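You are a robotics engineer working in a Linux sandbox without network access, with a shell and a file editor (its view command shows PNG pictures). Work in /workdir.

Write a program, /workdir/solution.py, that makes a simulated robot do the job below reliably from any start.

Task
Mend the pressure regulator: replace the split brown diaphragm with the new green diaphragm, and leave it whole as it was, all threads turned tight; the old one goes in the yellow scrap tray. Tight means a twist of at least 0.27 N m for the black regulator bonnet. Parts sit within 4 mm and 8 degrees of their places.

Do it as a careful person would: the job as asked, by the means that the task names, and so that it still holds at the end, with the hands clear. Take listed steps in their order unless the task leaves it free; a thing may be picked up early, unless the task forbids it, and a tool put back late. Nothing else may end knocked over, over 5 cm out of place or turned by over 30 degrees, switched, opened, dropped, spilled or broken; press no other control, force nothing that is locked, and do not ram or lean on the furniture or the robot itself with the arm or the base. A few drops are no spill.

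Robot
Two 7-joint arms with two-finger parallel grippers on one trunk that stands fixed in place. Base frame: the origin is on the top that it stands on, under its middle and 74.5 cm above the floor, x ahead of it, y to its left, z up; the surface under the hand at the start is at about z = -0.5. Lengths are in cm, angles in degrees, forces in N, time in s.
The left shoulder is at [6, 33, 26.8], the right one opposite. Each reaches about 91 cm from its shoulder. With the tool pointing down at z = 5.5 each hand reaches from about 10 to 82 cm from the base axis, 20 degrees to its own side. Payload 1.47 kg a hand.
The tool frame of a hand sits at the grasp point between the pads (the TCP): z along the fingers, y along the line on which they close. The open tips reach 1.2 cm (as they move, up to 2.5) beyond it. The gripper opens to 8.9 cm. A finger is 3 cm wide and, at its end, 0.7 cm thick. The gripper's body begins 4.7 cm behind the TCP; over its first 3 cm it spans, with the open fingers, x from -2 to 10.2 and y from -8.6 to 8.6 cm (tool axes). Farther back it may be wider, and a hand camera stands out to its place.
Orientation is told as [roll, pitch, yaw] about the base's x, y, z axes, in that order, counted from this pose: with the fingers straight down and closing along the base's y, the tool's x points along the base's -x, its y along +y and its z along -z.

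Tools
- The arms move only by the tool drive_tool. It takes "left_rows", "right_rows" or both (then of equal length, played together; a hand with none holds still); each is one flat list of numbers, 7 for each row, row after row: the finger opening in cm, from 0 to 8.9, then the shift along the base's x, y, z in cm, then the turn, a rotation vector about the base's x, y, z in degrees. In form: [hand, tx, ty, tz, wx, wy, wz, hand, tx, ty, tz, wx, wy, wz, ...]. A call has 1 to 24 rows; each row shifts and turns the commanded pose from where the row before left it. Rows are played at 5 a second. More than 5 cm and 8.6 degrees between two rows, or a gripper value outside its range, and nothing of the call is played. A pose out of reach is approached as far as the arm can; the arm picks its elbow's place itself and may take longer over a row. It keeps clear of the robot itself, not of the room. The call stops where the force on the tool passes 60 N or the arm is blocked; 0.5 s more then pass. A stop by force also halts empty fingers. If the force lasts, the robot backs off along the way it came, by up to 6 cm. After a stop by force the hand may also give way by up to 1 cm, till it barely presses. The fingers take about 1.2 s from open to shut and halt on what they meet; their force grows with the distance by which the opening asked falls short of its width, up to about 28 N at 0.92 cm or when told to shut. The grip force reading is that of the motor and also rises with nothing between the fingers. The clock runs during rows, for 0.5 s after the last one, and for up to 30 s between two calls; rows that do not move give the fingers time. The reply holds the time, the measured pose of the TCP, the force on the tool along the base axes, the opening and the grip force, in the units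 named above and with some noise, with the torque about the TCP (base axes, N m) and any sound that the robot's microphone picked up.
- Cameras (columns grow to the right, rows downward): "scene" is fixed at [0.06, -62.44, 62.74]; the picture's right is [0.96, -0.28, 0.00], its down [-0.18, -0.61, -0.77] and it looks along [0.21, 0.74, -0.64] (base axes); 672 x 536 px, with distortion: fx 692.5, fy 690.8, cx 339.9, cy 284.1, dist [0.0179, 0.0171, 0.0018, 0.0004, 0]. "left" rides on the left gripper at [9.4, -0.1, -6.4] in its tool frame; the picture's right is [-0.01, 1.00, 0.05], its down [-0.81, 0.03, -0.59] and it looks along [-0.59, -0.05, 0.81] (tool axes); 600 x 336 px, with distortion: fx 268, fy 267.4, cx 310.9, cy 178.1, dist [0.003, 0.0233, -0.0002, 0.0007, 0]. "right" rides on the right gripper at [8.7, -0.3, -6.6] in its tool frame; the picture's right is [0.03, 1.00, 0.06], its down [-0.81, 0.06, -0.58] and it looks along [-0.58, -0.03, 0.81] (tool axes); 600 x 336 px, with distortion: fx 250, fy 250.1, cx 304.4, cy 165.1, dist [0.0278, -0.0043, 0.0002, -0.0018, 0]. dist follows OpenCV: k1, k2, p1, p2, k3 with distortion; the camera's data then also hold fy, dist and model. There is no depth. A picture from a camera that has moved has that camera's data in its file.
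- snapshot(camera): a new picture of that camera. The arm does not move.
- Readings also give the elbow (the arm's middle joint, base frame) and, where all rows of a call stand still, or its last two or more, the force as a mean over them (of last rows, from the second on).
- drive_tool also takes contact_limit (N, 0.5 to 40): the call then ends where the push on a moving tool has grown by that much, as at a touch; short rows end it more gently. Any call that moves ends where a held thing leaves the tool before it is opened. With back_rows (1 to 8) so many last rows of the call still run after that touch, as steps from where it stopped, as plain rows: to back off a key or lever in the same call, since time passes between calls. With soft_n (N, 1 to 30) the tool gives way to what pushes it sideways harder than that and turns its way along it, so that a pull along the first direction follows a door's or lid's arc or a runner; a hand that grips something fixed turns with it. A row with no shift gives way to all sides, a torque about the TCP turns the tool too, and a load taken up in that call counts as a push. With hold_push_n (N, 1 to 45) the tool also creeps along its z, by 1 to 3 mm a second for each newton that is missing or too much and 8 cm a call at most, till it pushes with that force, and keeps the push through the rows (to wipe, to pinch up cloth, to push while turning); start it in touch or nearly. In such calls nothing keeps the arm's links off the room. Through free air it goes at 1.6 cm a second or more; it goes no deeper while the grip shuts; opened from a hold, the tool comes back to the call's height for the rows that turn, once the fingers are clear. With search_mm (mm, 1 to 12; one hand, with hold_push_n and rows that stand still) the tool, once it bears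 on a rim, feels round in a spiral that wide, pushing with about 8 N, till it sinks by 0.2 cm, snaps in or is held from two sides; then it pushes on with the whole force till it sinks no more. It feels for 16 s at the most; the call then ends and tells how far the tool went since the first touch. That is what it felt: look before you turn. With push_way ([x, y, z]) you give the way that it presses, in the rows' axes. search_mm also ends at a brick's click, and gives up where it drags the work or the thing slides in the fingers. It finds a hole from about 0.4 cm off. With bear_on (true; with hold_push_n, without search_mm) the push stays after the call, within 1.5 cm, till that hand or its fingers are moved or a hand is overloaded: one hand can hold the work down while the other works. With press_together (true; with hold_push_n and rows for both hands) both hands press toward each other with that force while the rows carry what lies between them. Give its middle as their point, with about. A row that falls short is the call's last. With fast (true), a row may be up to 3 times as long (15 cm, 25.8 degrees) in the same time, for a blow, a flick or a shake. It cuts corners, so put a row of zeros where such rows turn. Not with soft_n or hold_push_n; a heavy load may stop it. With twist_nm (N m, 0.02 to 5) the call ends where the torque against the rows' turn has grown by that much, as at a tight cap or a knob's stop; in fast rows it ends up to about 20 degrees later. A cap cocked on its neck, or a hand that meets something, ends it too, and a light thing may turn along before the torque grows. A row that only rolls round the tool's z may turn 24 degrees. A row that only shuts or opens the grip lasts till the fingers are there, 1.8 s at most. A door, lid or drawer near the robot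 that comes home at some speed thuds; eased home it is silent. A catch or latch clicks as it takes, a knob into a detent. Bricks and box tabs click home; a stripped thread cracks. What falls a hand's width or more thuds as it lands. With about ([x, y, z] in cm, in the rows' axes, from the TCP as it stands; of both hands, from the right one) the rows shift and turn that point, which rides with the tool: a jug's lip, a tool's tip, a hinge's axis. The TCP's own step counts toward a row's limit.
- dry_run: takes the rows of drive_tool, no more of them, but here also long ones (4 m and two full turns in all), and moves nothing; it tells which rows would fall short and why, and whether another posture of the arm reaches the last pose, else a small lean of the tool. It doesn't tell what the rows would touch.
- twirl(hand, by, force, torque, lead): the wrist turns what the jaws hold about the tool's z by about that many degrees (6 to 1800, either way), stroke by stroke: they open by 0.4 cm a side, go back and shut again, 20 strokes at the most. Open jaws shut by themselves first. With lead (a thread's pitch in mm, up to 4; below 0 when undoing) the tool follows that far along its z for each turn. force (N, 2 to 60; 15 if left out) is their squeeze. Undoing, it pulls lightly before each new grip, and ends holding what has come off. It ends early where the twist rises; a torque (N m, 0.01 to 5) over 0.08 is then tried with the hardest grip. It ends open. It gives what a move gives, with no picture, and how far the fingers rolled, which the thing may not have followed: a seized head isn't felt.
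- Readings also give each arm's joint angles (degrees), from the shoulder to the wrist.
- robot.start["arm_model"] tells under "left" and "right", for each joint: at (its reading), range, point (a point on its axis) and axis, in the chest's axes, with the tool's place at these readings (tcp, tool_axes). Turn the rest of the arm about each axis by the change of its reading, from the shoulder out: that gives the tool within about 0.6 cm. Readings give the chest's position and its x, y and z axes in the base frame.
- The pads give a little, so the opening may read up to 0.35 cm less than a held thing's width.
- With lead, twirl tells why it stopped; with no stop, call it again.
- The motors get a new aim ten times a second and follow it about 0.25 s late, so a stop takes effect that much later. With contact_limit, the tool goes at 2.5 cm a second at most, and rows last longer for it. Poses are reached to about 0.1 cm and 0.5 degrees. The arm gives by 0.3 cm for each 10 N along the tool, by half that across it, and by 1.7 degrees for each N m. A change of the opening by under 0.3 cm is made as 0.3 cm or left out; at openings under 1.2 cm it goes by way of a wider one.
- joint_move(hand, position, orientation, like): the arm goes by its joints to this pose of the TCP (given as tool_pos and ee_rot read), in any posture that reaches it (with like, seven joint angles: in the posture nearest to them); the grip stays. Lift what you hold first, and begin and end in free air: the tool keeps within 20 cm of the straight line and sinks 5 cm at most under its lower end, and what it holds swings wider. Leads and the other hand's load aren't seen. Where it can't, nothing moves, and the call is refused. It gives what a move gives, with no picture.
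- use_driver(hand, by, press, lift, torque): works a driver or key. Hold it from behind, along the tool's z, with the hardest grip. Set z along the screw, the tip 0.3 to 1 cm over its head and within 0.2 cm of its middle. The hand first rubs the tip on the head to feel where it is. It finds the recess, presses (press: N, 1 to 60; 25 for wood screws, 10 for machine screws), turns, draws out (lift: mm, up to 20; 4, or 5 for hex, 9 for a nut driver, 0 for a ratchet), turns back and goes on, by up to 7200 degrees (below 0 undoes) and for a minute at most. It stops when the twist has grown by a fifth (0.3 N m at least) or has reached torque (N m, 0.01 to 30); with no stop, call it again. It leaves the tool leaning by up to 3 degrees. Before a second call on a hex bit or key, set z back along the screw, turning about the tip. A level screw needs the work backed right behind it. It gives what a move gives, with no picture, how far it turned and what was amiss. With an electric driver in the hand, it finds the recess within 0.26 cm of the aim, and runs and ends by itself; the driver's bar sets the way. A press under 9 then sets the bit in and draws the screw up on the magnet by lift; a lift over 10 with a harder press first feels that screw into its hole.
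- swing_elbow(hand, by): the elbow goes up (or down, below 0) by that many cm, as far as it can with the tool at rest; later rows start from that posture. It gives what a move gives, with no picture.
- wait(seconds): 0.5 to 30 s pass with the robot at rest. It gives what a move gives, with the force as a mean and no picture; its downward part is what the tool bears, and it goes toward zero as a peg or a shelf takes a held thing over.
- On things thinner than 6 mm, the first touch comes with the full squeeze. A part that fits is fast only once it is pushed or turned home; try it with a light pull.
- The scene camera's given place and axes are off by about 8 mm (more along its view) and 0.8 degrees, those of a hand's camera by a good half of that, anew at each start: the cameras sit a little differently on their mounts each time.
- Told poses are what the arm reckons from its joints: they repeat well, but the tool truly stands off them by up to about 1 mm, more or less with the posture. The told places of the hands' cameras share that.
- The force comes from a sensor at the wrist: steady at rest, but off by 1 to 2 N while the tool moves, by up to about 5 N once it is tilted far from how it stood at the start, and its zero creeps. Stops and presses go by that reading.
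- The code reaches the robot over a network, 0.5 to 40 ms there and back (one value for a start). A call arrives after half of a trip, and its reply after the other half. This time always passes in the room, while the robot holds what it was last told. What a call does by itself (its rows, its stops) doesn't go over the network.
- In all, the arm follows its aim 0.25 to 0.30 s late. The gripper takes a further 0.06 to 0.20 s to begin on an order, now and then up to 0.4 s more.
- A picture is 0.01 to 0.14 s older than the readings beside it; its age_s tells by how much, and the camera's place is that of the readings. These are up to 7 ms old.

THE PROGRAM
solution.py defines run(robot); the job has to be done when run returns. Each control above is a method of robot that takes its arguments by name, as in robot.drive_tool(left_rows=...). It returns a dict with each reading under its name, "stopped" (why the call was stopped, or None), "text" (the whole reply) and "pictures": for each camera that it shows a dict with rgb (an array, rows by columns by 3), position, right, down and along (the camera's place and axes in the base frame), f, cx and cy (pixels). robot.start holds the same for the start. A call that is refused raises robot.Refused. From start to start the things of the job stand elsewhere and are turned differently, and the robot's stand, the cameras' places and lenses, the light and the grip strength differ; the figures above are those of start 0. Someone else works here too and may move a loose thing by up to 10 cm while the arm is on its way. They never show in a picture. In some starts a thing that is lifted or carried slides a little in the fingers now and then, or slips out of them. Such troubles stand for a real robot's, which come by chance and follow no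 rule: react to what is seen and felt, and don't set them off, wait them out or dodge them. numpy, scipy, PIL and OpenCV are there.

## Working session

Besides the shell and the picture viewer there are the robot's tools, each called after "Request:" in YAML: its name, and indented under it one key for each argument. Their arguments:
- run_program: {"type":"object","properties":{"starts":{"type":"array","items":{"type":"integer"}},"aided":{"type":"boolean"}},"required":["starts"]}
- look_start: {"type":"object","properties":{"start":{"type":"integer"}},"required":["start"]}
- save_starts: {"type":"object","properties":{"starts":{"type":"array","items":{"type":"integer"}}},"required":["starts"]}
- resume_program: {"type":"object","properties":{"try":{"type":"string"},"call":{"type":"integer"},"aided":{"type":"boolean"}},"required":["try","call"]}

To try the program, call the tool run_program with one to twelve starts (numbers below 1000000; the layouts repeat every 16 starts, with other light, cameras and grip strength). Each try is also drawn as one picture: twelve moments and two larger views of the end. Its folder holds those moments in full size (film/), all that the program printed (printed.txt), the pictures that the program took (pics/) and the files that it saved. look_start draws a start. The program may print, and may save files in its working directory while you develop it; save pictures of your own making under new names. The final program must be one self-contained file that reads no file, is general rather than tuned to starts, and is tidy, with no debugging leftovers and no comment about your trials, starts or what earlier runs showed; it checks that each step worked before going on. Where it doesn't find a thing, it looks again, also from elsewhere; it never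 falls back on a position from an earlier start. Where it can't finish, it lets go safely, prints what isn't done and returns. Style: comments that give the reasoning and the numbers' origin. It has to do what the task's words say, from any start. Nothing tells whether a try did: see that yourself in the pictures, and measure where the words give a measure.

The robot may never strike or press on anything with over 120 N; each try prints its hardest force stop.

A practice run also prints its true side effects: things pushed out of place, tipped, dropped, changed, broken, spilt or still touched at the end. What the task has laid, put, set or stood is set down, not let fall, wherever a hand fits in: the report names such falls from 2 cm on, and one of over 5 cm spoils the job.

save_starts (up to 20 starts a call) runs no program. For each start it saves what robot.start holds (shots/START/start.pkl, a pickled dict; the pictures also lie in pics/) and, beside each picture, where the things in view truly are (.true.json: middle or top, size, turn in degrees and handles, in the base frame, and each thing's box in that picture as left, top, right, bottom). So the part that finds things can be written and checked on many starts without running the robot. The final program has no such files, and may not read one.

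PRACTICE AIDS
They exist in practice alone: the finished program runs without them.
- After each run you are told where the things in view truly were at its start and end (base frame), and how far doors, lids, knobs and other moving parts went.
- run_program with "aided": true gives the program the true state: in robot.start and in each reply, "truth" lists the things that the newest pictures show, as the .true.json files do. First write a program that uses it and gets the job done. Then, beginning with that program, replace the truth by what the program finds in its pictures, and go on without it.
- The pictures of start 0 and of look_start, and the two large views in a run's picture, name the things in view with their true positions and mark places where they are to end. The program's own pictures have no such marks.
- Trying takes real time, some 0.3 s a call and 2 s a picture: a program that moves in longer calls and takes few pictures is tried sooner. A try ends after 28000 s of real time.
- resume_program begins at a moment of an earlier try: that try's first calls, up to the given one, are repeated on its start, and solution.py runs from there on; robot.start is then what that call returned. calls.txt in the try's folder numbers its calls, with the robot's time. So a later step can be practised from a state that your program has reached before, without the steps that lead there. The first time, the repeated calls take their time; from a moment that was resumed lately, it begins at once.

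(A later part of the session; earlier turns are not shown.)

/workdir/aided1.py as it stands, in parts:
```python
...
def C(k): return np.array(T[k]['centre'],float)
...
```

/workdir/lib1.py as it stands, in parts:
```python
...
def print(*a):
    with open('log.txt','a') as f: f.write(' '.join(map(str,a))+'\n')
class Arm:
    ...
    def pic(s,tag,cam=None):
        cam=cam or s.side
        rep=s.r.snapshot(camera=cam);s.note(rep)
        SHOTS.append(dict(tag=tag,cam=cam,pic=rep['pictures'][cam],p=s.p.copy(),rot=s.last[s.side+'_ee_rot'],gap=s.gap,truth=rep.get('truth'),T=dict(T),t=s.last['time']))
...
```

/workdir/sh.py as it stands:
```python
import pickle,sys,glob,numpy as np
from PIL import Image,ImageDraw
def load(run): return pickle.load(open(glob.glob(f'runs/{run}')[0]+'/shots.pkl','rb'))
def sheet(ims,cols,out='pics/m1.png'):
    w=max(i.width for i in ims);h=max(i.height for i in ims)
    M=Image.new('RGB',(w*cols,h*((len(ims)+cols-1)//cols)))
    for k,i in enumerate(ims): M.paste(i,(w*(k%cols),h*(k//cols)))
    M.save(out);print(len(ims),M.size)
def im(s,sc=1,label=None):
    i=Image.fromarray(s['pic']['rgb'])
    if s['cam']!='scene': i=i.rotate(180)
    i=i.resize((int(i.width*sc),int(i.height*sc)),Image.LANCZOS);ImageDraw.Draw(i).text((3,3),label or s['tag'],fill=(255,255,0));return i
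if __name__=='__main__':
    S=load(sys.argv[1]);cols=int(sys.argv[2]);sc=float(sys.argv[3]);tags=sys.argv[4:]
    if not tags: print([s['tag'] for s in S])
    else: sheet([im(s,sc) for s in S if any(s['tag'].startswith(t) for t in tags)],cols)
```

Request:
save_starts:
  starts: [24,25,26,27,28,29,30,31,32,33,34,35,36,37,38,39,40,41,42,43]

```text
shots/24: start.pkl, pics/000_scene.true.json, pics/000_right.true.json, pics/000_left.true.json
shots/25: start.pkl, pics/000_scene.true.json, pics/000_right.true.json, pics/000_left.true.json
shots/26: start.pkl, pics/000_scene.true.json, pics/000_right.true.json, pics/000_left.true.json
shots/27: start.pkl, pics/000_scene.true.json, pics/000_right.true.json, pics/000_left.true.json
shots/28: start.pkl, pics/000_scene.true.json, pics/000_right.true.json, pics/000_left.true.json
shots/29: start.pkl, pics/000_scene.true.json, pics/000_right.true.json, pics/000_left.true.json
shots/30: start.pkl, pics/000_scene.true.json, pics/000_right.true.json, pics/000_left.true.json
shots/31: start.pkl, pics/000_scene.true.json, pics/000_right.true.json, pics/000_left.true.json
shots/32: start.pkl, pics/000_scene.true.json, pics/000_right.true.json, pics/000_left.true.json
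shots/33: start.pkl, pics/000_scene.true.json, pics/000_right.true.json, pics/000_left.true.json
shots/34: start.pkl, pics/000_scene.true.json, pics/000_right.true.json, pics/000_left.true.json
shots/35: start.pkl, pics/000_scene.true.json, pics/000_right.true.json, pics/000_left.true.json
shots/36: start.pkl, pics/000_scene.true.json, pics/000_right.true.json, pics/000_left.true.json
shots/37: start.pkl, pics/000_scene.true.json, pics/000_right.true.json, pics/000_left.true.json
shots/38: start.pkl, pics/000_scene.true.json, pics/000_right.true.json, pics/000_left.true.json
shots/39: start.pkl, pics/000_scene.true.json, pics/000_right.true.json, pics/000_left.true.json
shots/40: start.pkl, pics/000_scene.true.json, pics/000_right.true.json, pics/000_left.true.json
shots/41: start.pkl, pics/000_scene.true.json, pics/000_right.true.json, pics/000_left.true.json
shots/42: start.pkl, pics/000_scene.true.json, pics/000_right.true.json, pics/000_left.true.json
shots/43: start.pkl, pics/000_scene.true.json, pics/000_right.true.json, pics/000_left.true.json
```

```bash
cd /workdir && cat > lay.py <<'E'
import json,pickle,glob,sys,numpy as np
for s in sorted((int(x.split('/')[1]) for x in glob.glob('shots/*')),key=lambda s:(s%16,s)):
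    d=pickle.load(open(f'shots/{s}/start.pkl','rb'))
    th={}
    for c in ['scene','left','right']:
        for t in json.load(open(f'shots/{s}/pics/000_{c}.true.json'))['things']:
            if 'centre' in t and 'hose' not in t['name']: th[t['name'].split()[-1]]=t
    f=lambda k:('%s %5.1f %5.1f y%4d'%(k[:3],*th[k]['centre'][:2],th[k]['yaw'])+(' TILT%d'%th[k]['tilt'] if th[k]['tilt'] else '')) if k in th else k[:3]+' '*18
    print('%2d %3d'%(s%16,s),f('cap'),'|',f('diaphragm'),'|',f('tray'),'|',f('leaflet'),'L',np.round(d['left_tool_pos']).astype(int),'R',np.round(d['right_tool_pos']).astype(int))
E
python lay.py
```

```text
 0   0 cap  29.2   6.2 y -89 | dia                   | tra  27.6  -7.2 y -18 | lea  52.1   1.2 y -86 L [34 20 35] R [ 38 -11  39]
 0  16 cap  29.2   6.2 y -89 | dia  14.7   1.9 y-161 | tra  27.6  -7.2 y -18 | lea  52.1   1.2 y -86 L [41 22 31] R [ 37 -11  40]
 0  32 cap  29.2   6.2 y -89 | dia  14.7   1.9 y-161 | tra  27.6  -7.2 y -18 | lea  52.1   1.2 y -86 L [48 33 29] R [38 -8 31]
 1   1 cap  20.8  14.4 y -86 | dia  26.2 -14.2 y  40 | tra  17.3  -2.1 y -81 | lea  44.1  16.4 y -86 L [24 69 36] R [46  3 31]
 1  17 cap  20.8  14.4 y -86 | dia  26.2 -14.2 y  40 | tra  17.3  -2.1 y -81 | lea  44.1  16.4 y -86 L [43 49 38] R [46  0 30]
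 1  33 cap  20.8  14.4 y -86 | dia  26.2 -14.2 y  40 | tra  17.3  -2.1 y -81 | lea  44.1  16.4 y -86 L [34 37 36] R [39 -3 31]
 2   2 cap  26.3  11.0 y -83 | dia  49.8 -16.7 y 175 | tra  12.3   2.9 y  82 | lea  50.9   9.4 y -83 L [42 30 34] R [39 -5 31]
 2  18 cap  26.3  11.0 y -83 | dia  49.8 -16.7 y 175 | tra  12.3   2.9 y  82 | lea  50.9   9.4 y -83 L [36 29 37] R [39 -4 31]
 2  34 cap  26.3  11.0 y -83 | dia  49.8 -16.7 y 175 | tra  12.3   2.9 y  82 | lea  50.9   9.4 y -83 L [33 21 35] R [38 -9 34]
 3   3 cap  33.3 -11.3 y -91 | dia  13.7  -2.1 y-147 | tra                   | lea  54.3 -19.9 y -95 L [46  3 33] R [ 35 -30  39]
 3  19 cap  33.3 -11.3 y -91 | dia  13.7  -2.1 y-147 | tra                   | lea  54.3 -19.9 y -95 L [46  3 40] R [ 43 -45  39]
 3  35 cap  33.3 -11.3 y -91 | dia  13.7  -2.1 y-147 | tra                   | lea  54.3 -19.9 y -95 L [39 -1 39] R [ 42 -40  33]
 4   4 cap  37.5 -22.9 y -89 | dia  22.0 -26.3 y 161 | tra  44.3 -41.8 y -75 | lea  63.2 -31.4 y -88 L [32 -3 39] R [ 41 -44  37]
 4  20 cap  37.5 -22.9 y -89 | dia  22.0 -26.3 y 161 | tra  44.3 -41.8 y -75 | lea  63.2 -31.4 y -88 L [46 -3 32] R [ 33 -43  38]
 4  36 cap  37.5 -22.9 y -89 | dia  22.0 -26.3 y 161 | tra  44.3 -41.8 y -75 | lea  63.2 -31.4 y -88 L [46 -3 33] R [ 37 -40  33]
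 5   5 cap  26.0  17.9 y -86 | dia  23.0 -13.9 y 166 | tra  23.8  -3.7 y -68 | lea  49.6  23.9 y -88 L [41 42 37] R [39 -1 40]
 5  21 cap  26.0  17.9 y -86 | dia  23.0 -13.9 y 166 | tra  23.8  -3.7 y -68 | lea  49.6  23.9 y -88 L [40 46 38] R [46  2 33]
 5  37 cap  26.0  17.9 y -86 | dia  23.0 -13.9 y 166 | tra  23.8  -3.7 y -68 | lea  49.6  23.9 y -88 L [37 44 35] R [46 -2 36]
 6   6 cap  37.0 -14.5 y -92 | dia  52.7 -46.4 y-131 | tra  37.0 -33.1 y  -5 | lea  61.5  -9.5 y -92 L [39 -5 32] R [ 44 -45  38]
 6  22 cap  37.0 -14.5 y -92 | dia  52.7 -46.4 y-131 | tra  37.0 -33.1 y  -5 | lea  61.5  -9.5 y -92 L [32 -3 40] R [ 36 -53  34]
 6  38 cap  37.0 -14.5 y -92 | dia  52.7 -46.4 y-131 | tra  37.0 -33.1 y  -5 | lea  61.5  -9.5 y -92 L [39 -4 32] R [ 36 -51  40]
 7   7 cap  27.8  15.9 y -89 | dia   9.0  -5.5 y -33 | tra  30.0  -1.0 y  94 | lea  51.5  14.1 y -90 L [34 31 36] R [32  3 38]
 7  23 cap  27.8  15.9 y -89 | dia   9.0  -5.5 y -33 | tra  30.0  -1.0 y  94 | lea  51.5  14.1 y -90 L [39 41 31] R [39  2 37]
 7  39 cap  27.8  15.9 y -89 | dia   9.0  -5.5 y -33 | tra  30.0  -1.0 y  94 | lea  51.5  14.1 y -90 L [51 42 30] R [32 -3 41]
 8   8 cap  26.5   6.5 y -95 | dia   1.0  14.0 y 177 | tra  26.3 -10.6 y  24 | lea  51.1   2.4 y -97 L [33 21 39] R [32 -3 41]
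 8  24 cap  26.5   6.5 y -95 | dia   1.0  14.0 y 177 | tra                   | lea  51.1   2.4 y -97 L [39 25 35] R [52 -8 37]
 8  40 cap  26.5   6.5 y -95 | dia   1.0  14.0 y 177 | tra  26.3 -10.6 y  24 | lea  51.1   2.4 y -97 L [33 22 39] R [39 -5 32]
 9   9 cap  26.6  15.5 y -88 | dia                   | tra  27.6  -4.8 y -78 | lea  49.7  18.8 y -86 L [38 39 33] R [52 -6 35]
 9  25 cap  26.6  15.5 y -88 | dia  19.0 -10.1 y -16 | tra  27.6  -4.8 y -78 | lea  49.7  18.8 y -86 L [35 30 33] R [46  0 36]
 9  41 cap  26.6  15.5 y -88 | dia  19.0 -10.1 y -16 | tra  27.6  -4.8 y -78 | lea  49.7  18.8 y -86 L [34 31 36] R [32 -4 38]
10  10 cap  30.7  14.1 y -97 | dia  22.0 -10.4 y-105 | tra  34.2  -7.4 y -84 | lea  53.7  11.0 y -99 L [38 27 35] R [46 -8 37]
10  26 cap  30.7  14.1 y -97 | dia  22.0 -10.4 y-105 | tra  34.2  -7.4 y -84 | lea  53.7  11.0 y -99 L [32 22 40] R [ 38 -10  35]
10  42 cap  30.7  14.1 y -97 | dia  22.0 -10.4 y-105 | tra  34.2  -7.4 y -84 | lea  53.7  11.0 y -99 L [45 29 31] R [38 -9 30]
11  11 cap  29.6 -29.7 y -94 | dia  39.1 -25.8 y 118 | tra  26.4 -47.8 y-172 | lea  53.7 -25.4 y -92 L [39 -2 40] R [ 30 -42  40]
11  27 cap  29.6 -29.7 y -94 | dia  39.1 -25.8 y 118 | tra  26.4 -47.8 y-172 | lea  53.7 -25.4 y -92 L [32 -5 39] R [ 39 -48  32]
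11  43 cap  29.6 -29.7 y -94 | dia  39.1 -25.8 y 118 | tra  26.4 -47.8 y-172 | lea  53.7 -25.4 y -92 L [39 -2 39] R [ 44 -48  33]
12  12 cap  35.8 -23.6 y -89 | dia  43.8 -24.9 y  60 | tra  37.8 -42.5 y -76 | lea  59.7 -25.4 y -88 L [39 -1 40] R [ 36 -39  32]
12  28 cap  35.8 -23.6 y -89 | dia  43.8 -24.9 y  60 | tra  37.8 -42.5 y -76 | lea  59.7 -25.4 y -88 L [46  0 33] R [ 36 -53  32]
13  13 cap  22.2  15.5 y -85 | dia                   | tra  28.2   3.1 y 179 | lea  39.3  30.0 y -88 L [38 38 35] R [46  1 37]
13  29 cap  22.2  15.5 y -85 | dia   5.9 -16.7 y-144 | tra  28.2   3.1 y 179 | lea  39.3  30.0 y -88 L [33 32 37] R [39  4 31]
14  14 cap  22.2   9.9 y -93 | dia  43.2 -12.3 y  53 | tra  21.9  -7.6 y  78 | lea  48.0  15.3 y -92 L [32 23 37] R [39 -7 30]
14  30 cap  22.2   9.9 y -93 | dia  43.2 -12.3 y  53 | tra  21.9  -7.6 y  78 | lea  48.0  15.3 y -92 L [33 22 39] R [ 37 -11  40]
15  15 cap  31.3   0.2 y -89 | dia  30.1  20.5 y-178 | tra  30.8 -23.4 y -47 | lea  55.3  -0.6 y -88 L [36 16 36] R [ 37 -12  35]
15  31 cap  31.3   0.2 y -89 | dia  30.1  20.5 y-178 | tra  30.8 -23.4 y -47 | lea  55.3  -0.6 y -88 L [35 17 40] R [ 36 -16  35]
```

```bash
cd /workdir && cat > dev.py <<'E'
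import pickle,glob,numpy as np,cv2
from PIL import Image,ImageDraw
from sh import *
RUNS=sorted((r[5:] for r in glob.glob('runs/01[13]_start*') if glob.glob(r+'/shots.pkl') and r!='runs/011_start1'),key=lambda r:int(r.split('start')[1]))
def proj(pic,P):
    R=np.array([pic['right'],pic['down'],pic['along']]);q=(np.atleast_2d(P)-pic['position'])@R.T
    K=np.array([[pic['f'],0,pic['cx']],[0,pic.get('fy',pic['f']),pic['cy']],[0,0,1]])
    return cv2.projectPoints(q.astype(float),np.zeros(3),np.zeros(3),K,np.array(pic.get('dist',np.zeros(5)),float))[0][:,0]
def crop(s,P,r,sc,label=''):
    u,v=proj(s['pic'],P)[0].round().astype(int)
    i=Image.fromarray(s['pic']['rgb']).crop((u-r,v-r,u+r,v+r)).rotate(180).resize((int(2*r*sc),)*2,Image.BICUBIC)
    ImageDraw.Draw(i).text((2,2),label,fill=(255,255,0));return i
E
python - <<'E'
from dev import *
ims=[]
for r in RUNS:
    S=load(r);D={s['tag']:s for s in S}
    if 'near spring' not in D: continue
    for tag,k in [('near new','new'),('near ring','ring'),('near spring','spring'),('let seat','seat'),('far stack seat','spring'),('far stack old','old'),('calib','cap'),('lifted old','old')]:
        s=D[tag];ims.append(crop(s,np.array(s['T'][k]['centre']),45,2,r[4:]+' '+tag))
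sheet(ims,8)
E
```

```text
104 (1440, 2340)
```

View /workdir/pics/m1.png

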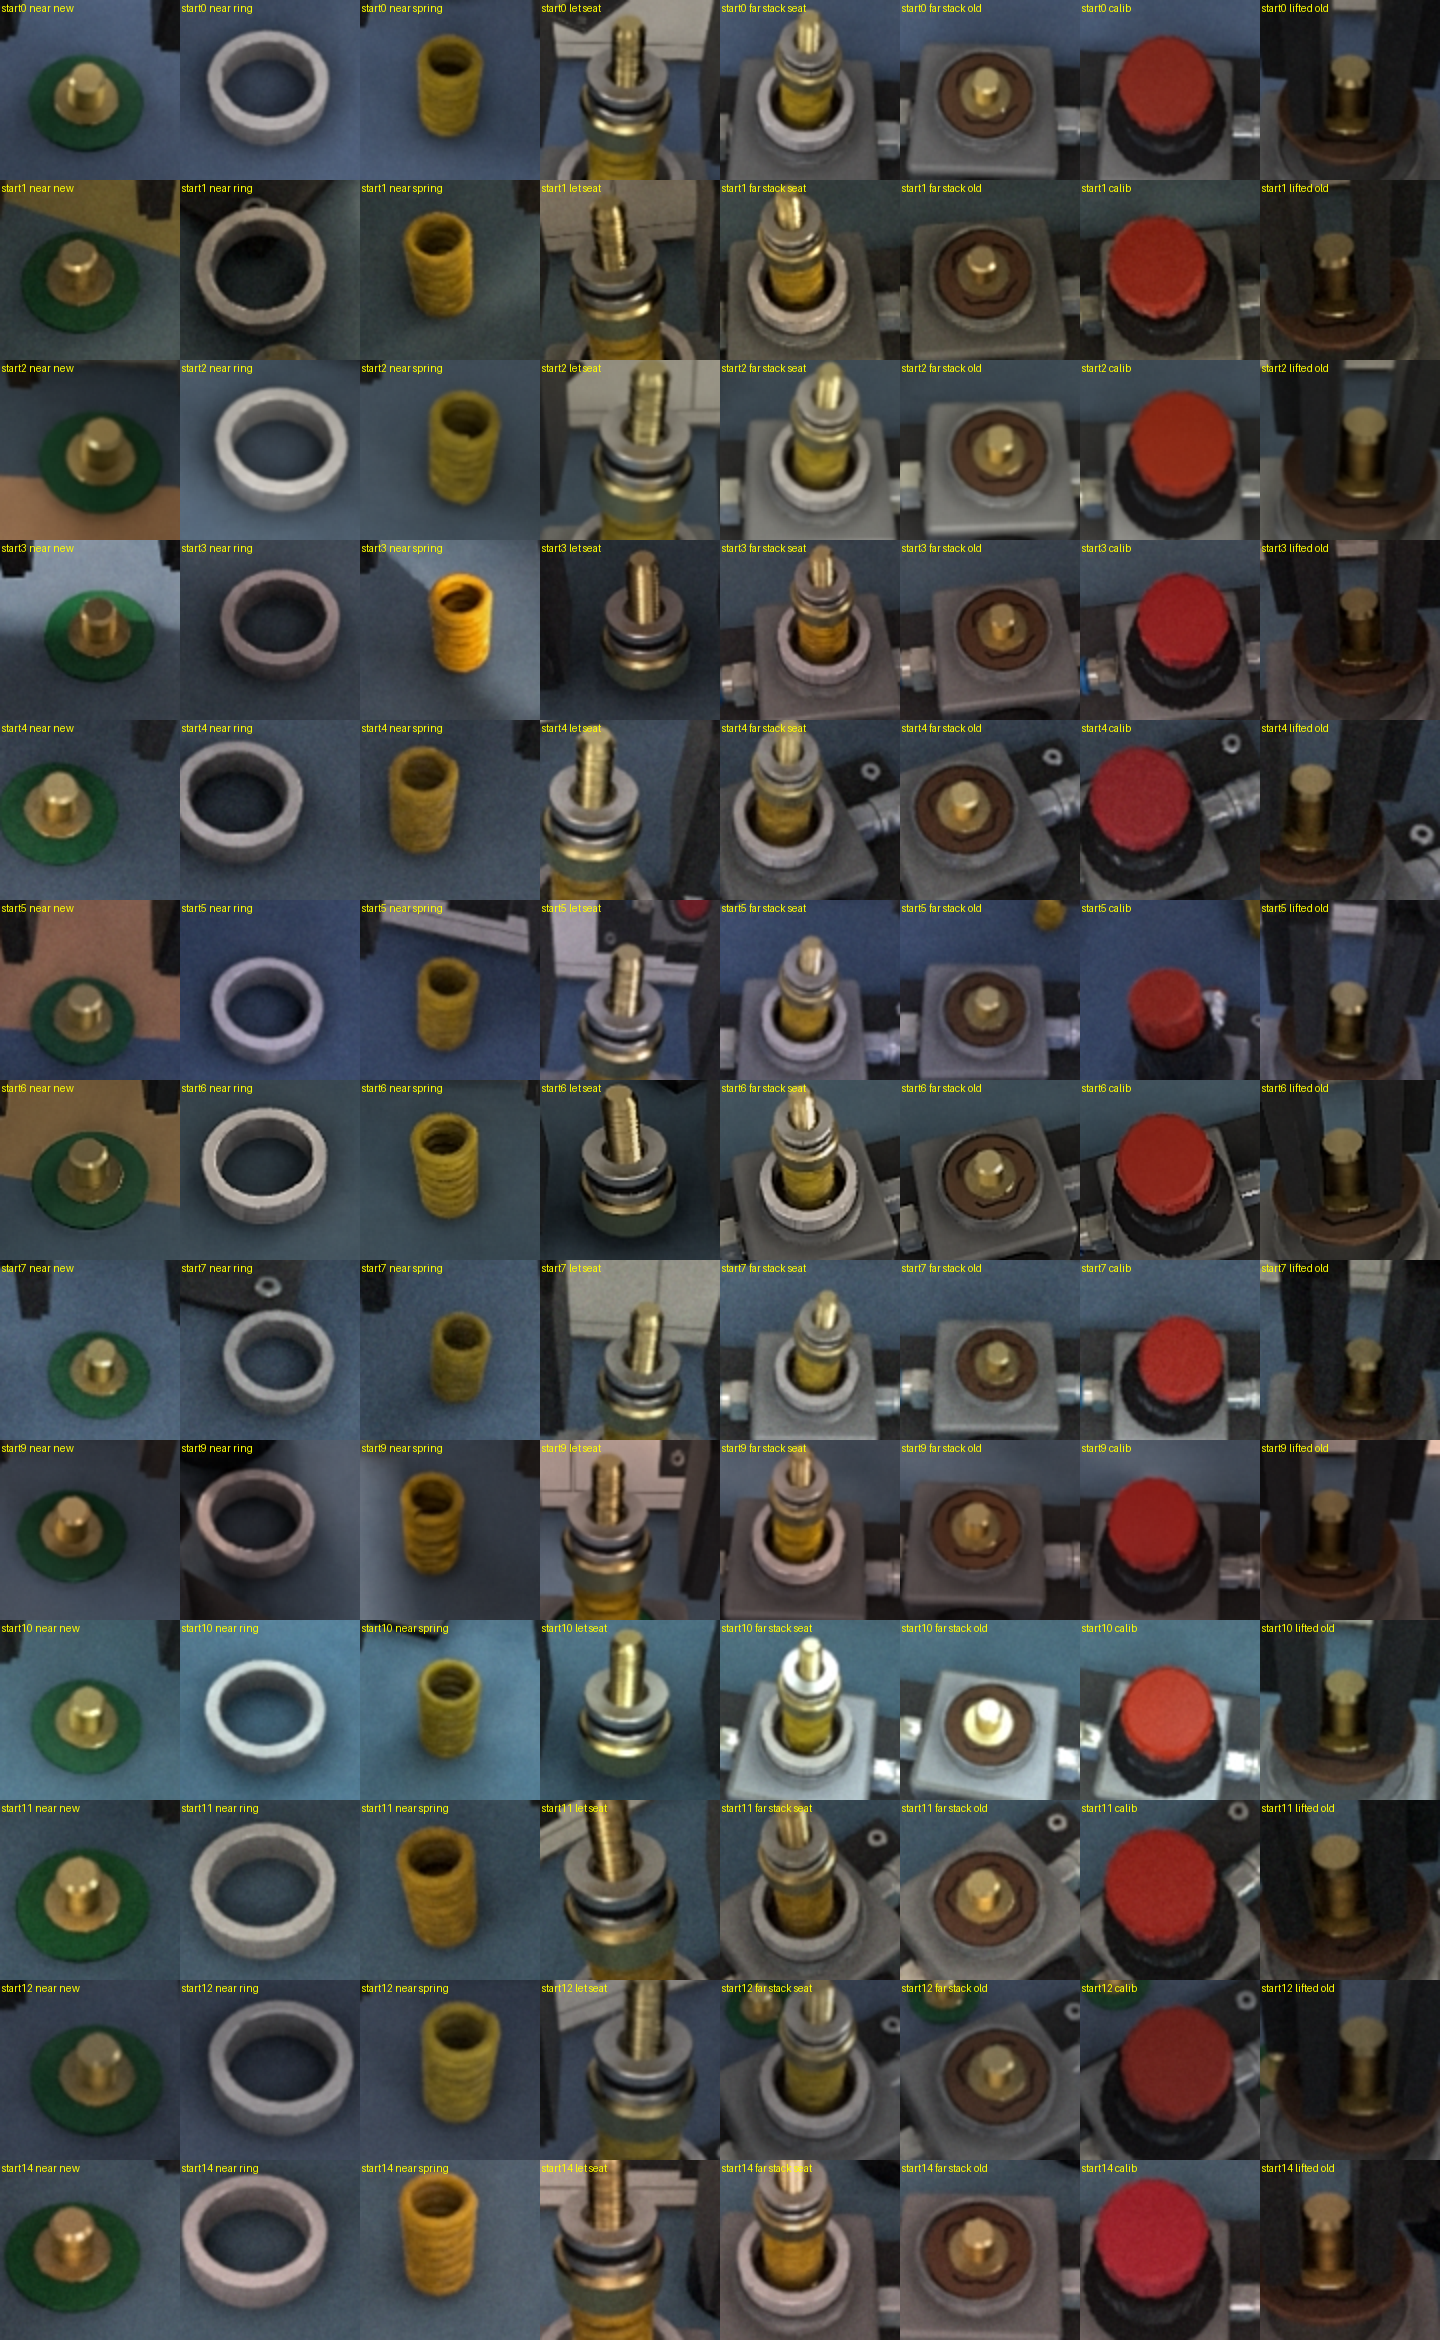

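```bash
cd /workdir && cat > vis0.py <<'E'
import numpy as np,cv2
from scipy.spatial.transform import Rotation as Rot
from scipy.optimize import minimize,least_squares
from scipy.ndimage import map_coordinates
from functools import cached_property
UP=np.array([0,0,1.])
def unit(v): return v/np.linalg.norm(v,axis=-1,keepdims=True)
class View:
    def __init__(s,pic,fix=np.zeros(6)):
        s.f=np.array([pic['f'],pic.get('fy',pic['f'])]);s.c=np.array([pic['cx'],pic['cy']])
        K=np.array([[s.f[0],0,s.c[0]],[0,s.f[1],s.c[1]],[0,0,1]]);h,w=pic['rgb'].shape[:2]
        m=cv2.initUndistortRectifyMap(K,np.array(pic.get('dist',np.zeros(5)),float),None,K,(w,h),cv2.CV_32FC1)
        s.rgb=cv2.remap(pic['rgb'].astype(np.float32),*m,cv2.INTER_LINEAR,borderMode=cv2.BORDER_REPLICATE)
        s.told=np.array(pic['position'],float),np.array([pic['right'],pic['down'],pic['along']],float);s.correct(fix)
    def correct(s,fix):
        p,A=s.told;s.eye=p+fix[:3]@A;s.axes=Rot.from_rotvec(fix[3:],degrees=True).as_matrix()@A;return s
    def pixels(s,P):
        q=(P-s.eye)@s.axes.T;return q[...,:2]/np.maximum(q[...,2:],1e-3)*s.f+s.c
    def rays(s,px):
        q=(px-s.c)/s.f;return unit(q@s.axes[:2]+s.axes[2])
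    def on_plane(s,px,z):
        d=s.rays(px);return s.eye+d*(z-s.eye[2])/d[...,2:]
    @cached_property
    def edges(s):
        im=cv2.GaussianBlur(s.rgb,(0,0),.7)
        grey=im.mean(2,keepdims=True);im=grey+2*(im-grey)
        g=cv2.Sobel(im,cv2.CV_32F,1,0)/8+1j*cv2.Sobel(im,cv2.CV_32F,0,1)/8
        power=(np.abs(g)**2).sum(2).astype(np.float32)
        return ((g*g).sum(2)/(cv2.dilate(power,np.ones((5,5)))+6*np.median(power))).astype(np.complex64)
class Shape:
    def __init__(s,tiers,bore=0,scale=1):
        z=0;s.tiers=[]
        for top,r0,r1,col in tiers: s.tiers.append((z*scale,top*scale,r0*scale,r1*scale,col));z=top
        s.bore=bore*scale;s.height=z*scale;s.radius=max(t[2] for t in s.tiers)
        s.zs=np.array([v for t in s.tiers for v in t[:2]]);s.rs=np.array([v for t in s.tiers for v in t[2:4]])
        rims=set(zip(s.zs,s.rs))|({(0,s.bore),(s.height,s.bore)} if bore else set())
        P=[];T=[]
        for z,r in sorted(rims):
            a=np.linspace(0,2*np.pi,int(r*30)+4,endpoint=False)
            P.append(np.c_[r*np.cos(a),r*np.sin(a),z+0*a]);T.append(np.c_[-np.sin(a),np.cos(a),0*a])
        s.P=np.vstack(P);s.T=np.vstack(T)
    def seen(s,P,eye):
        Q=P[:,None]+unit(eye-P)[:,None]*np.geomspace(.08,s.height+2*s.radius,28)[:,None]
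        rho=np.hypot(Q[...,0],Q[...,1])
        return ~((rho>s.bore)&(rho<np.interp(Q[...,2],s.zs,s.rs,0,0)-.01)).any(1)
    def outline(s,foot,axis,eye):
        d=eye-foot;y=unit(np.cross(axis,d)+1e-9);B=np.array([np.cross(y,axis),y,axis]);e=B@d
        P=[s.P];T=[s.T]
        for z0,z1,r0,r1,_ in s.tiers:
            k=(r1-r0)/(z1-z0);c=(r0+k*(e[2]-z0))/max(e[0],1e-6)
            if abs(c)<1:
                z=np.arange(z0+.1,z1,.2);r=r0+k*(z-z0)
                for sn in (np.sqrt(1-c*c),-np.sqrt(1-c*c)):
                    P.append(np.c_[r*c,r*sn,z]);T.append(np.tile([k*c,k*sn,1],(len(z),1)))
        P=np.vstack(P);T=np.vstack(T);ok=s.seen(P,e)
        return foot+P[ok]@B,T[ok]@B
def trace(view,P,T):
    px=view.pixels(P);d=view.pixels(P+.01*T)-px;t=d[:,0]+1j*d[:,1]
    w=-np.conj(t*t)/np.abs(t);return px,w/np.abs(w).sum()
def score(view,P,T):
    px,w=trace(view,P,T)
    return float((map_coordinates(view.edges,px.T[::-1],order=1)*w).real.sum())
def slide(view,P,T,R):
    px,w=trace(view,P,T);px=px.round().astype(int);E=np.pad(view.edges,2*R);h,wd=view.edges.shape
    acc=np.zeros((2*R+1,)*2,np.complex64)
    for (u,v),k in zip(px,w):
        if -R<=u<wd+R and -R<=v<h+R: acc+=np.complex64(k)*E[v+R:v+3*R+1,u+R:u+3*R+1]
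    j,i=np.unravel_index(acc.real.argmax(),acc.shape);return np.array([i-R,j-R]),acc.real.max()
def climb(f,n,step):
    r=minimize(lambda x:-f(x),np.zeros(n),method='Nelder-Mead',options=dict(initial_simplex=np.vstack([np.zeros(n),np.eye(n)*step]),xatol=.004,fatol=1e-3));return r.x,-r.fun
def fit(view,shape,foot,R=25,free=np.eye(3)[:2],axis=UP):
    if R:
        mid=foot+axis*shape.height*.7
        sh,_=slide(view,*shape.outline(foot,axis,view.eye),R)
        foot=foot+view.on_plane(view.pixels(mid)+sh,mid[2])-mid
    for i in range(2):
        P,T=shape.outline(foot,axis,view.eye)
        x,sc=climb(lambda x:score(view,P+x@free,T),len(free),.08);foot=foot+x@free
    return foot,sc
def cyl(*t): return [(z,r,r,c) for z,r,c in t]
SH=dict(new=(cyl((.2,1.85,'green'),(.4,1.05,'brass'),(1.5,.55,'brass')),0),old=(cyl((.2,1.85,'brown'),(.4,1.05,'brass'),(1.5,.55,'brass')),0),
 ring=(cyl((1,1.84,'white')),1.45),spring=(cyl((3.35,.96,'yellow')),.68),
 seat=(cyl((.6,.55,'brass'),(1.4,1.12,'brass'),(2.1,.95,'steel'),(3.4,.35,'brass')),0),
 bonnet=([(1.7,2.5,2.5,'black'),(2.6,2.5,1.75,'black'),(6.3,1.75,1.75,'black'),(8.2,1.33,1.33,'red')],0),cap=(cyl((1.9,1.33,'red')),0))
from PIL import Image,ImageDraw
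def draw(view,shape,foot,axis=UP,r=50,sc=4,label='',dots=True):
    u,v=view.pixels(foot+axis*shape.height/2).round().astype(int)
    i=Image.fromarray(np.clip(view.rgb*1.3,0,255).astype(np.uint8)).crop((u-r,v-r,u+r,v+r)).resize((int(2*r*sc),)*2,Image.BICUBIC);D=ImageDraw.Draw(i)
    if dots:
      for p in view.pixels(shape.outline(foot,axis,view.eye)[0]):
        x,y=(p-[u-r,v-r]+.5)*sc;D.rectangle((x-1,y-1,x,y),fill=(0,255,255))
    i=i.rotate(180);ImageDraw.Draw(i).text((2,2),label,fill=(255,255,0));return i
E
cat > t1.py <<'E'
from dev import *
from vis0 import *
import time
CAL={};ims=[]
for r in RUNS:
    S=load(r);T=S[3]['T'];z0=T['leaflet']['foot_top_z'][0];top=np.r_[T['cap']['centre'][:2],T['cap']['foot_top_z'][1]];s=(top[2]-z0)/12.9
    cap=Shape(*SH['cap'],s);V=[View(x['pic']) for x in S if x['tag']=='calib'];fix=np.zeros(6);p=top.copy();t0=time.time()
    for it in range(2):
        obs=[];scs=[]
        for v in V:
            f,sc=fit(v.correct(fix),cap,p-UP*cap.height,30 if it==0 else 0,np.eye(3) if it==0 else np.eye(3)[:2]);obs.append(v.pixels(f+UP*cap.height));scs.append(sc)
        res=lambda x:np.r_[np.concatenate([v.correct(x[:6]).pixels(x[6:])-o for v,o in zip(V,obs)])/.4,x[:3]/.4,x[3:6]/.5]
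        L=least_squares(res,np.r_[fix,p],loss='soft_l1');fix=L.x[:6];p=L.x[6:]
    print(r,'s%.3f'%s,fix.round(2),(p-top).round(2),'rms%.2f'%(np.sqrt((L.fun[:-6]**2).mean())*.4),np.round(scs,2).min(),np.round(scs,2).max())
    CAL[r]=(fix,p,z0,s)
pickle.dump(CAL,open('cal.pkl','wb'))
E
python t1.py
```

```text
011_start0 s1.000 [-0.05 -0.05 -0.13  0.26  0.06  0.15] [ 0.05  0.01 -0.03] rms0.13 0.58 0.74
013_start1 s1.047 [-0.3  -0.02 -0.18 -0.04 -0.03 -0.16] [-0.03  0.03 -0.14] rms0.31 0.55 0.7
011_start2 s1.109 [ 0.32 -0.25 -0.47  0.76 -0.38 -0.28] [ 0.02  0.02 -0.02] rms0.31 0.6 0.77
011_start3 s1.016 [ 0.41 -0.28 -0.39  0.11 -0.05 -0.79] [-0.07 -0.03 -0.11] rms0.16 0.53 0.69
013_start4 s1.008 [-0.78 -0.16 -0.47 -0.09  0.22  0.42] [-0.02 -0.   -0.06] rms0.17 0.59 0.7
013_start5 s1.070 [-0.02  0.44  0.33  0.19  0.08  0.17] [-0.04  0.09 -0.63] rms0.18 0.63 0.72
013_start6 s1.023 [-0.07 -0.08  0.07  0.04 -0.06 -0.32] [ 0.03 -0.   -0.11] rms0.13 0.54 0.73
013_start7 s1.039 [ 0.28  0.38 -0.5   0.16 -0.24  0.09] [-0.01 -0.03 -0.13] rms0.11 0.6 0.75
013_start8 s1.085 [-0.07 -0.17  0.47  0.04  0.08  0.01] [ 0.01  0.01 -0.17] rms0.23 0.52 0.75
013_start9 s1.008 [-0.58 -0.15 -0.47 -0.07 -0.25  0.33] [-0.12 -0.02 -0.09] rms0.46 0.55 0.76
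013_start10 s1.000 [-0.2   0.19  0.91 -0.   -0.3   0.23] [-0.04 -0.01 -0.12] rms0.24 0.64 0.75
013_start11 s1.047 [-0.13 -0.05  0.64  0.51  0.18 -0.18] [-0.02 -0.   -0.12] rms0.27 0.53 0.73
013_start12 s1.054 [ 0.17 -0.06  0.33 -0.03 -0.34 -0.12] [ 0.03  0.07 -0.05] rms0.18 0.55 0.7
013_start13 s1.109 [ 0.07  0.24  0.05  0.56  0.54 -0.19] [ 0.02 -0.08  0.54] rms0.22 0.53 0.62
013_start14 s1.039 [-0.38 -0.28  0.03 -0.02  0.08  0.28] [-0.04  0.05 -0.11] rms0.27 0.55 0.74
```

```bash
cd /workdir && cat > t2.py <<'E'
from dev import *
from vis0 import *
CAL=pickle.load(open('cal.pkl','rb'));ims=[]
for r in ['013_start6','013_start11']:
    S=load(r);fix,A,z0,s=CAL[r];D={}
    for x in S: D.setdefault(x['tag'],x)
    for tag,k,rr in [('at new','new',50),('at ring','ring',50),('at spring','spring',50),('at seat','seat',50),('near seat','seat',40),('let bonnet','bonnet',110),('far stack old','old',40),('calib','cap',50)]:
        x=D[tag];v=View(x['pic'],fix);sh=Shape(*SH[k],s);t=x['T'][k];f=np.r_[t['centre'][:2],t['foot_top_z'][0]-.11]
        g,sc=fit(v,sh,f,10);print(r,tag,(g-f).round(2),round(sc,2),t['size'],t['foot_top_z'],s)
        ims.append(draw(v,sh,f,r=rr,sc=200/rr,label=tag))
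sheet(ims,4)
E
python t2.py
```

```text
013_start6 at new [-0.  -0.2 -0. ] 0.34 [3.7, 3.7, 1.5] [-0.8, 0.8] 1.0232558139534884
013_start6 at ring [ 0.11 -0.19 -0.  ] 0.66 [3.7, 3.7, 1.0] [-0.8, 0.3] 1.0232558139534884
013_start6 at spring [0.33 0.07 0.  ] 0.49 [2.0, 2.0, 3.4] [-0.8, 2.6] 1.0232558139534884
013_start6 at seat [ 0.12 -0.1  -0.  ] 0.36 [2.3, 2.3, 3.5] [-0.8, 2.7] 1.0232558139534884
013_start6 near seat [-0.01 -0.11  0.  ] 0.43 [2.3, 2.3, 3.5] [-0.8, 2.7] 1.0232558139534884
013_start6 let bonnet [ 0.16 -0.04 -0.  ] 0.31 [5.1, 5.1, 7.6] [-0.8, 6.8] 1.0232558139534884
013_start6 far stack old [-0.03 -0.07  0.  ] 0.41 [3.7, 3.7, 1.5] [4.6, 6.2] 1.0232558139534884
013_start6 calib [ 0.05 -0.02  0.  ] 0.72 [2.7, 2.7, 2.0] [10.4, 12.4] 1.0232558139534884
013_start11 at new [0.02 0.01 0.  ] 0.38 [3.8, 3.8, 1.6] [-0.4, 1.2] 1.0465116279069766
013_start11 at ring [ 0.07 -0.08  0.  ] 0.6 [3.8, 3.8, 1.1] [-0.4, 0.6] 1.0465116279069766
013_start11 at spring [0.14 0.05 0.  ] 0.46 [2.0, 2.0, 3.5] [-0.4, 3.1] 1.0465116279069766
013_start11 at seat [-0.05 -0.06 -0.  ] 0.31 [2.3, 2.3, 3.6] [-0.4, 3.2] 1.0465116279069766
013_start11 near seat [-0.08 -0.03 -0.  ] 0.45 [2.3, 2.3, 3.6] [-0.4, 3.2] 1.0465116279069766
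013_start11 let bonnet [-0.05 -0.07  0.  ] 0.25 [5.2, 5.2, 7.8] [-0.4, 7.3] 1.0465116279069766
013_start11 far stack old [-0.01 -0.09  0.  ] 0.49 [3.8, 3.8, 1.6] [5.1, 6.7] 1.0465116279069766
013_start11 calib [-0.04  0.02 -0.  ] 0.73 [2.8, 2.8, 2.0] [11.1, 13.1] 1.0465116279069766
16 (1600, 1600)
```

View /workdir/pics/m1.png

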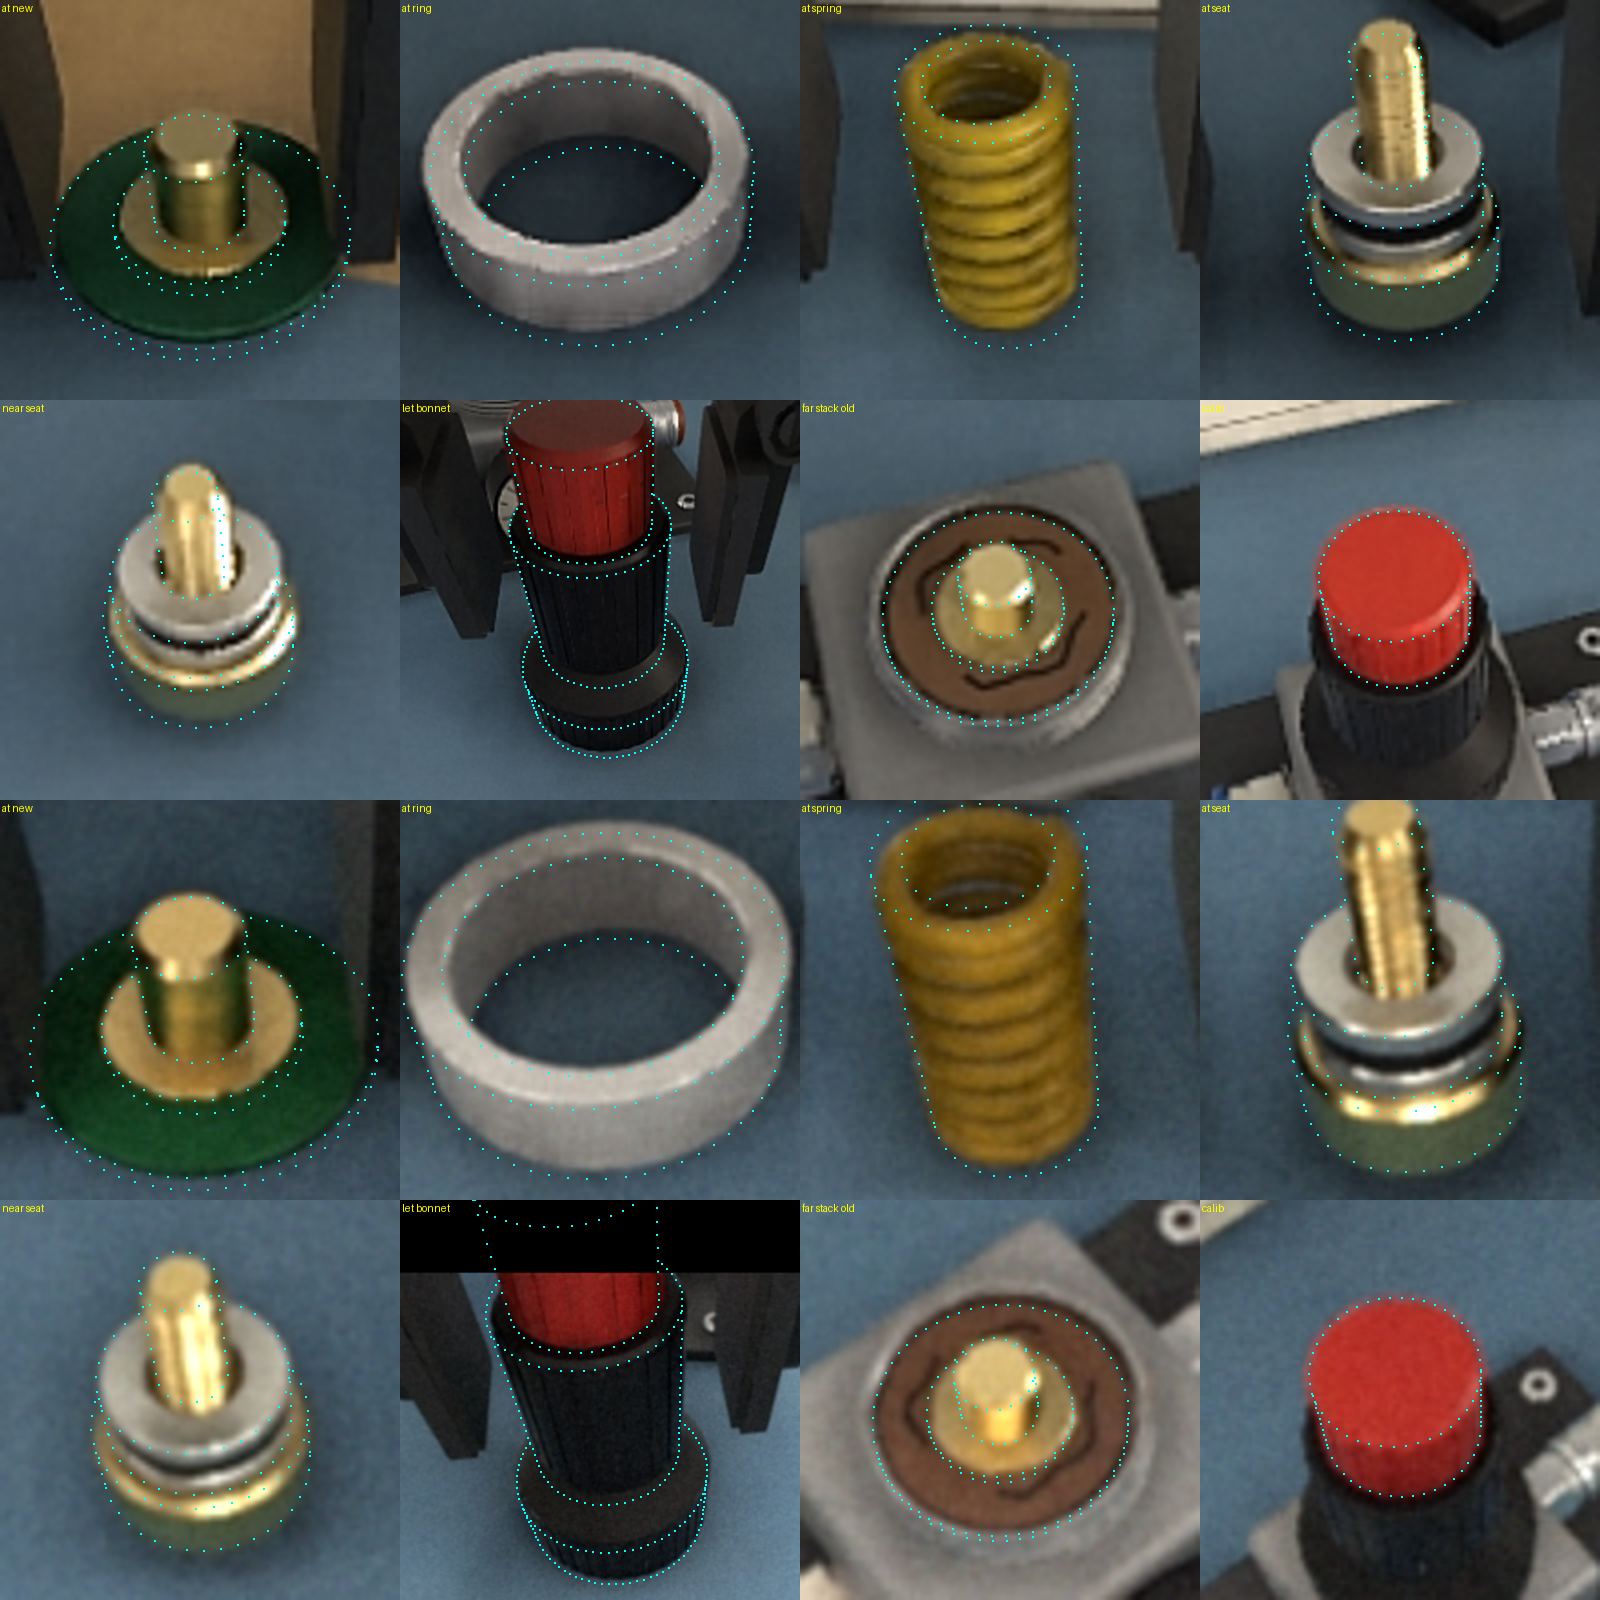

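```bash
cd /workdir && cat > t3.py <<'E'
from dev import *
from vis0 import *
CAL={};DATA={k:[] for k in SH}
for r in RUNS:
    S=load(r);T=S[3]['T'];z0=T['leaflet']['foot_top_z'][0];top=np.r_[T['cap']['centre'][:2],T['cap']['foot_top_z'][1]];s=(top[2]-z0)/12.9
    top[2]-=.1
    cap=Shape(cyl((1.8,1.33,'red')),0,s);V=[View(x['pic']) for x in S if x['tag']=='calib'];fix=np.zeros(6);p=top.copy()
    for it in range(2):
        obs=[]
        for v in V:
            f,sc=fit(v.correct(fix),cap,p-UP*cap.height,30 if it==0 else 0,np.eye(3) if it==0 else np.eye(3)[:2]);obs.append(v.pixels(f+UP*cap.height))
        res=lambda x:np.r_[np.concatenate([v.correct(x[:6]).pixels(x[6:])-o for v,o in zip(V,obs)])/.4,x[:3]/.4,x[3:6]/.5,(x[8]-top[2])/.02]
        L=least_squares(res,np.r_[fix,p]);fix=L.x[:6];p=L.x[6:]
    CAL[r]=(fix,p,z0,s)
    def add(k,v,f):
        v.edges;v.rgb=None;DATA[k].append((v,f,s))
    for v in V[:4]: add('cap',v,p-UP*cap.height)
    for x in S:
        w=x['tag'].split();k=w[-1]
        if k in SH and w[0] in('near','at','far') and not(w[0]=='far' and len(w)==2) and x['T'][k]['tilt']<2:
            t=x['T'][k];add('new' if k=='old' else k,View(x['pic'],fix),np.r_[t['centre'][:2]+(p-top)[:2],t['foot_top_z'][0]])
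pickle.dump(CAL,open('cal.pkl','wb'))
M=dict(cap=(lambda x:(cyl((x[0],x[1],'red')),0),[1.8,1.33]),
 new=(lambda x:(cyl((x[0],x[1],0),(x[2],x[3],0),(x[4],x[5],0)),0),[.2,1.8,.4,1.,1.5,.52]),
 ring=(lambda x:(cyl((x[0],x[1],0)),x[2]),[1,1.82,1.42]),spring=(lambda x:(cyl((x[0],x[1],0)),x[2]),[3.15,.92,.64]),
 seat=(lambda x:(cyl((x[0],.55,0),(x[1],x[2],0),(x[3],x[4],0),(x[5],x[4],0),(x[6],x[4],0),(x[7],x[8],0)),0),[.6,1.35,1.1,1.6,.92,1.85,2.05,3.45,.33]),
 bonnet=(lambda x:([(x[0],x[1],x[1],0),(x[2],x[1],x[3],0),(x[4],x[3],x[3],0),(x[5],1.33,1.33,0)],0),[1.7,2.5,2.6,1.75,6.3,8.1]))
for k,(mk,x0) in M.items():
    D=DATA[k][::1 if k!='cap' else 2];x=np.r_[x0,0.]
    def sc(x):
        t=0;C={}
        for v,f,s in D:
            if s not in C:C[s]=Shape(*mk(x),s)
            t+=score(v,*C[s].outline(f+UP*x[-1],UP,v.eye))
        return t/len(D)
    F0=np.array([f for v,f,s in D])
    for it in range(3):
        best=sc(x)
        for st in (.05,.02):
            for i in range(len(x) if it==0 else len(x)-1):
                for sg in(1,-1):
                    while 1:
                        y=x.copy();y[i]+=sg*st;b=sc(y)
                        if b<=best or abs(y[i]-np.r_[x0,0][i])>.25:break
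                        best=b;x=y
        R=[fit(v,Shape(*mk(x),s),f+UP*x[-1],6) for v,f,s in D]
        D=[(v,g-UP*x[-1],s) for (v,f,s),(g,_) in zip(D,R)]
        e=np.array([[(f-f0)[:2]@unit((f0-v.eye)[:2]),np.cross(np.r_[(f-f0)[:2],0],np.r_[unit((f0-v.eye)[:2]),0])[2]] for (v,f,s),f0 in zip(D,F0)])
        print(k,len(D),x.round(2),round(best,3),np.percentile([q for _,q in R],[0,10,50]).round(2),e.mean(0).round(3),e.std(0).round(3),abs(e).max(0).round(2))
E
time python t3.py
```

```text
cap 30 [1.8  1.36 0.02] 0.701 [0.61 0.64 0.74] [-0.002 -0.005] [0.019 0.017] [0.05 0.04]
cap 30 [1.8  1.36 0.02] 0.717 [0.61 0.64 0.74] [-0.002 -0.005] [0.019 0.017] [0.05 0.04]
cap 30 [1.8  1.36 0.02] 0.717 [0.61 0.64 0.74] [-0.002 -0.005] [0.019 0.017] [0.05 0.05]
new 56 [0.25 1.83 0.35 1.   1.48 0.54 0.02] 0.402 [0.28 0.37 0.45] [-0.022  0.026] [0.081 0.115] [0.33 0.62]
new 56 [0.25 1.83 0.35 1.02 1.43 0.54 0.02] 0.48 [0.28 0.39 0.46] [-0.003  0.025] [0.085 0.108] [0.33 0.62]
new 56 [0.25 1.83 0.33 1.02 1.41 0.56 0.02] 0.487 [0.28 0.39 0.47] [0.006 0.023] [0.085 0.094] [0.33 0.47]
ring 50 [1.05 1.82 1.44 0.02] 0.485 [0.45 0.49 0.64] [-0.004  0.011] [0.068 0.055] [0.18 0.12]
ring 50 [1.03 1.82 1.44 0.02] 0.62 [0.47 0.51 0.66] [0.012 0.011] [0.065 0.055] [0.18 0.13]
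ring 50 [1.01 1.82 1.44 0.02] 0.634 [0.47 0.53 0.66] [0.027 0.01 ] [0.064 0.055] [0.2  0.12]
spring 54 [3.2  0.92 0.61 0.  ] 0.485 [0.43 0.48 0.58] [0.001 0.002] [0.073 0.036] [0.17 0.09]
spring 54 [3.2  0.92 0.61 0.  ] 0.572 [0.43 0.48 0.58] [0.001 0.002] [0.073 0.036] [0.17 0.09]
spring 54 [3.2  0.92 0.61 0.  ] 0.572 [0.43 0.48 0.58] [0.001 0.002] [0.073 0.036] [0.16 0.09]
seat 52 [0.65 1.35 1.12 1.74 0.9  1.99 2.12 3.42 0.33 0.  ] 0.326 [0.34 0.37 0.41] [-0.013  0.005] [0.068 0.043] [0.15 0.14]
seat 52 [0.67 1.35 1.12 1.74 0.9  2.08 2.2  3.42 0.35 0.  ] 0.42 [0.36 0.38 0.42] [-0.02   0.005] [0.066 0.043] [0.17 0.13]
seat 52 [0.67 1.35 1.12 1.74 0.9  2.1  2.2  3.4  0.35 0.  ] 0.424 [0.35 0.38 0.42] [-0.021  0.005] [0.066 0.043] [0.17 0.13]
bonnet 35 [1.94 2.45 2.85 1.73 6.26 8.13 0.07] 0.364 [0.31 0.34 0.4 ] [-0.008 -0.005] [0.045 0.038] [0.09 0.09]
bonnet 35 [1.94 2.45 2.85 1.73 6.23 8.11 0.07] 0.415 [0.31 0.34 0.4 ] [-0.001 -0.006] [0.044 0.039] [0.1  0.09]
bonnet 35 [1.94 2.45 2.85 1.75 6.23 8.11 0.07] 0.421 [0.32 0.35 0.42] [ 0.01  -0.005] [0.046 0.038] [0.1  0.08]/workdir/vis0.py:50: RuntimeWarning: invalid value encountered in scalar divide
  k=(r1-r0)/(z1-z0);c=(r0+k*(e[2]-z0))/max(e[0],1e-6)

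real	0m26.662s
user	0m25.:00s
sys	0m1.189s
```

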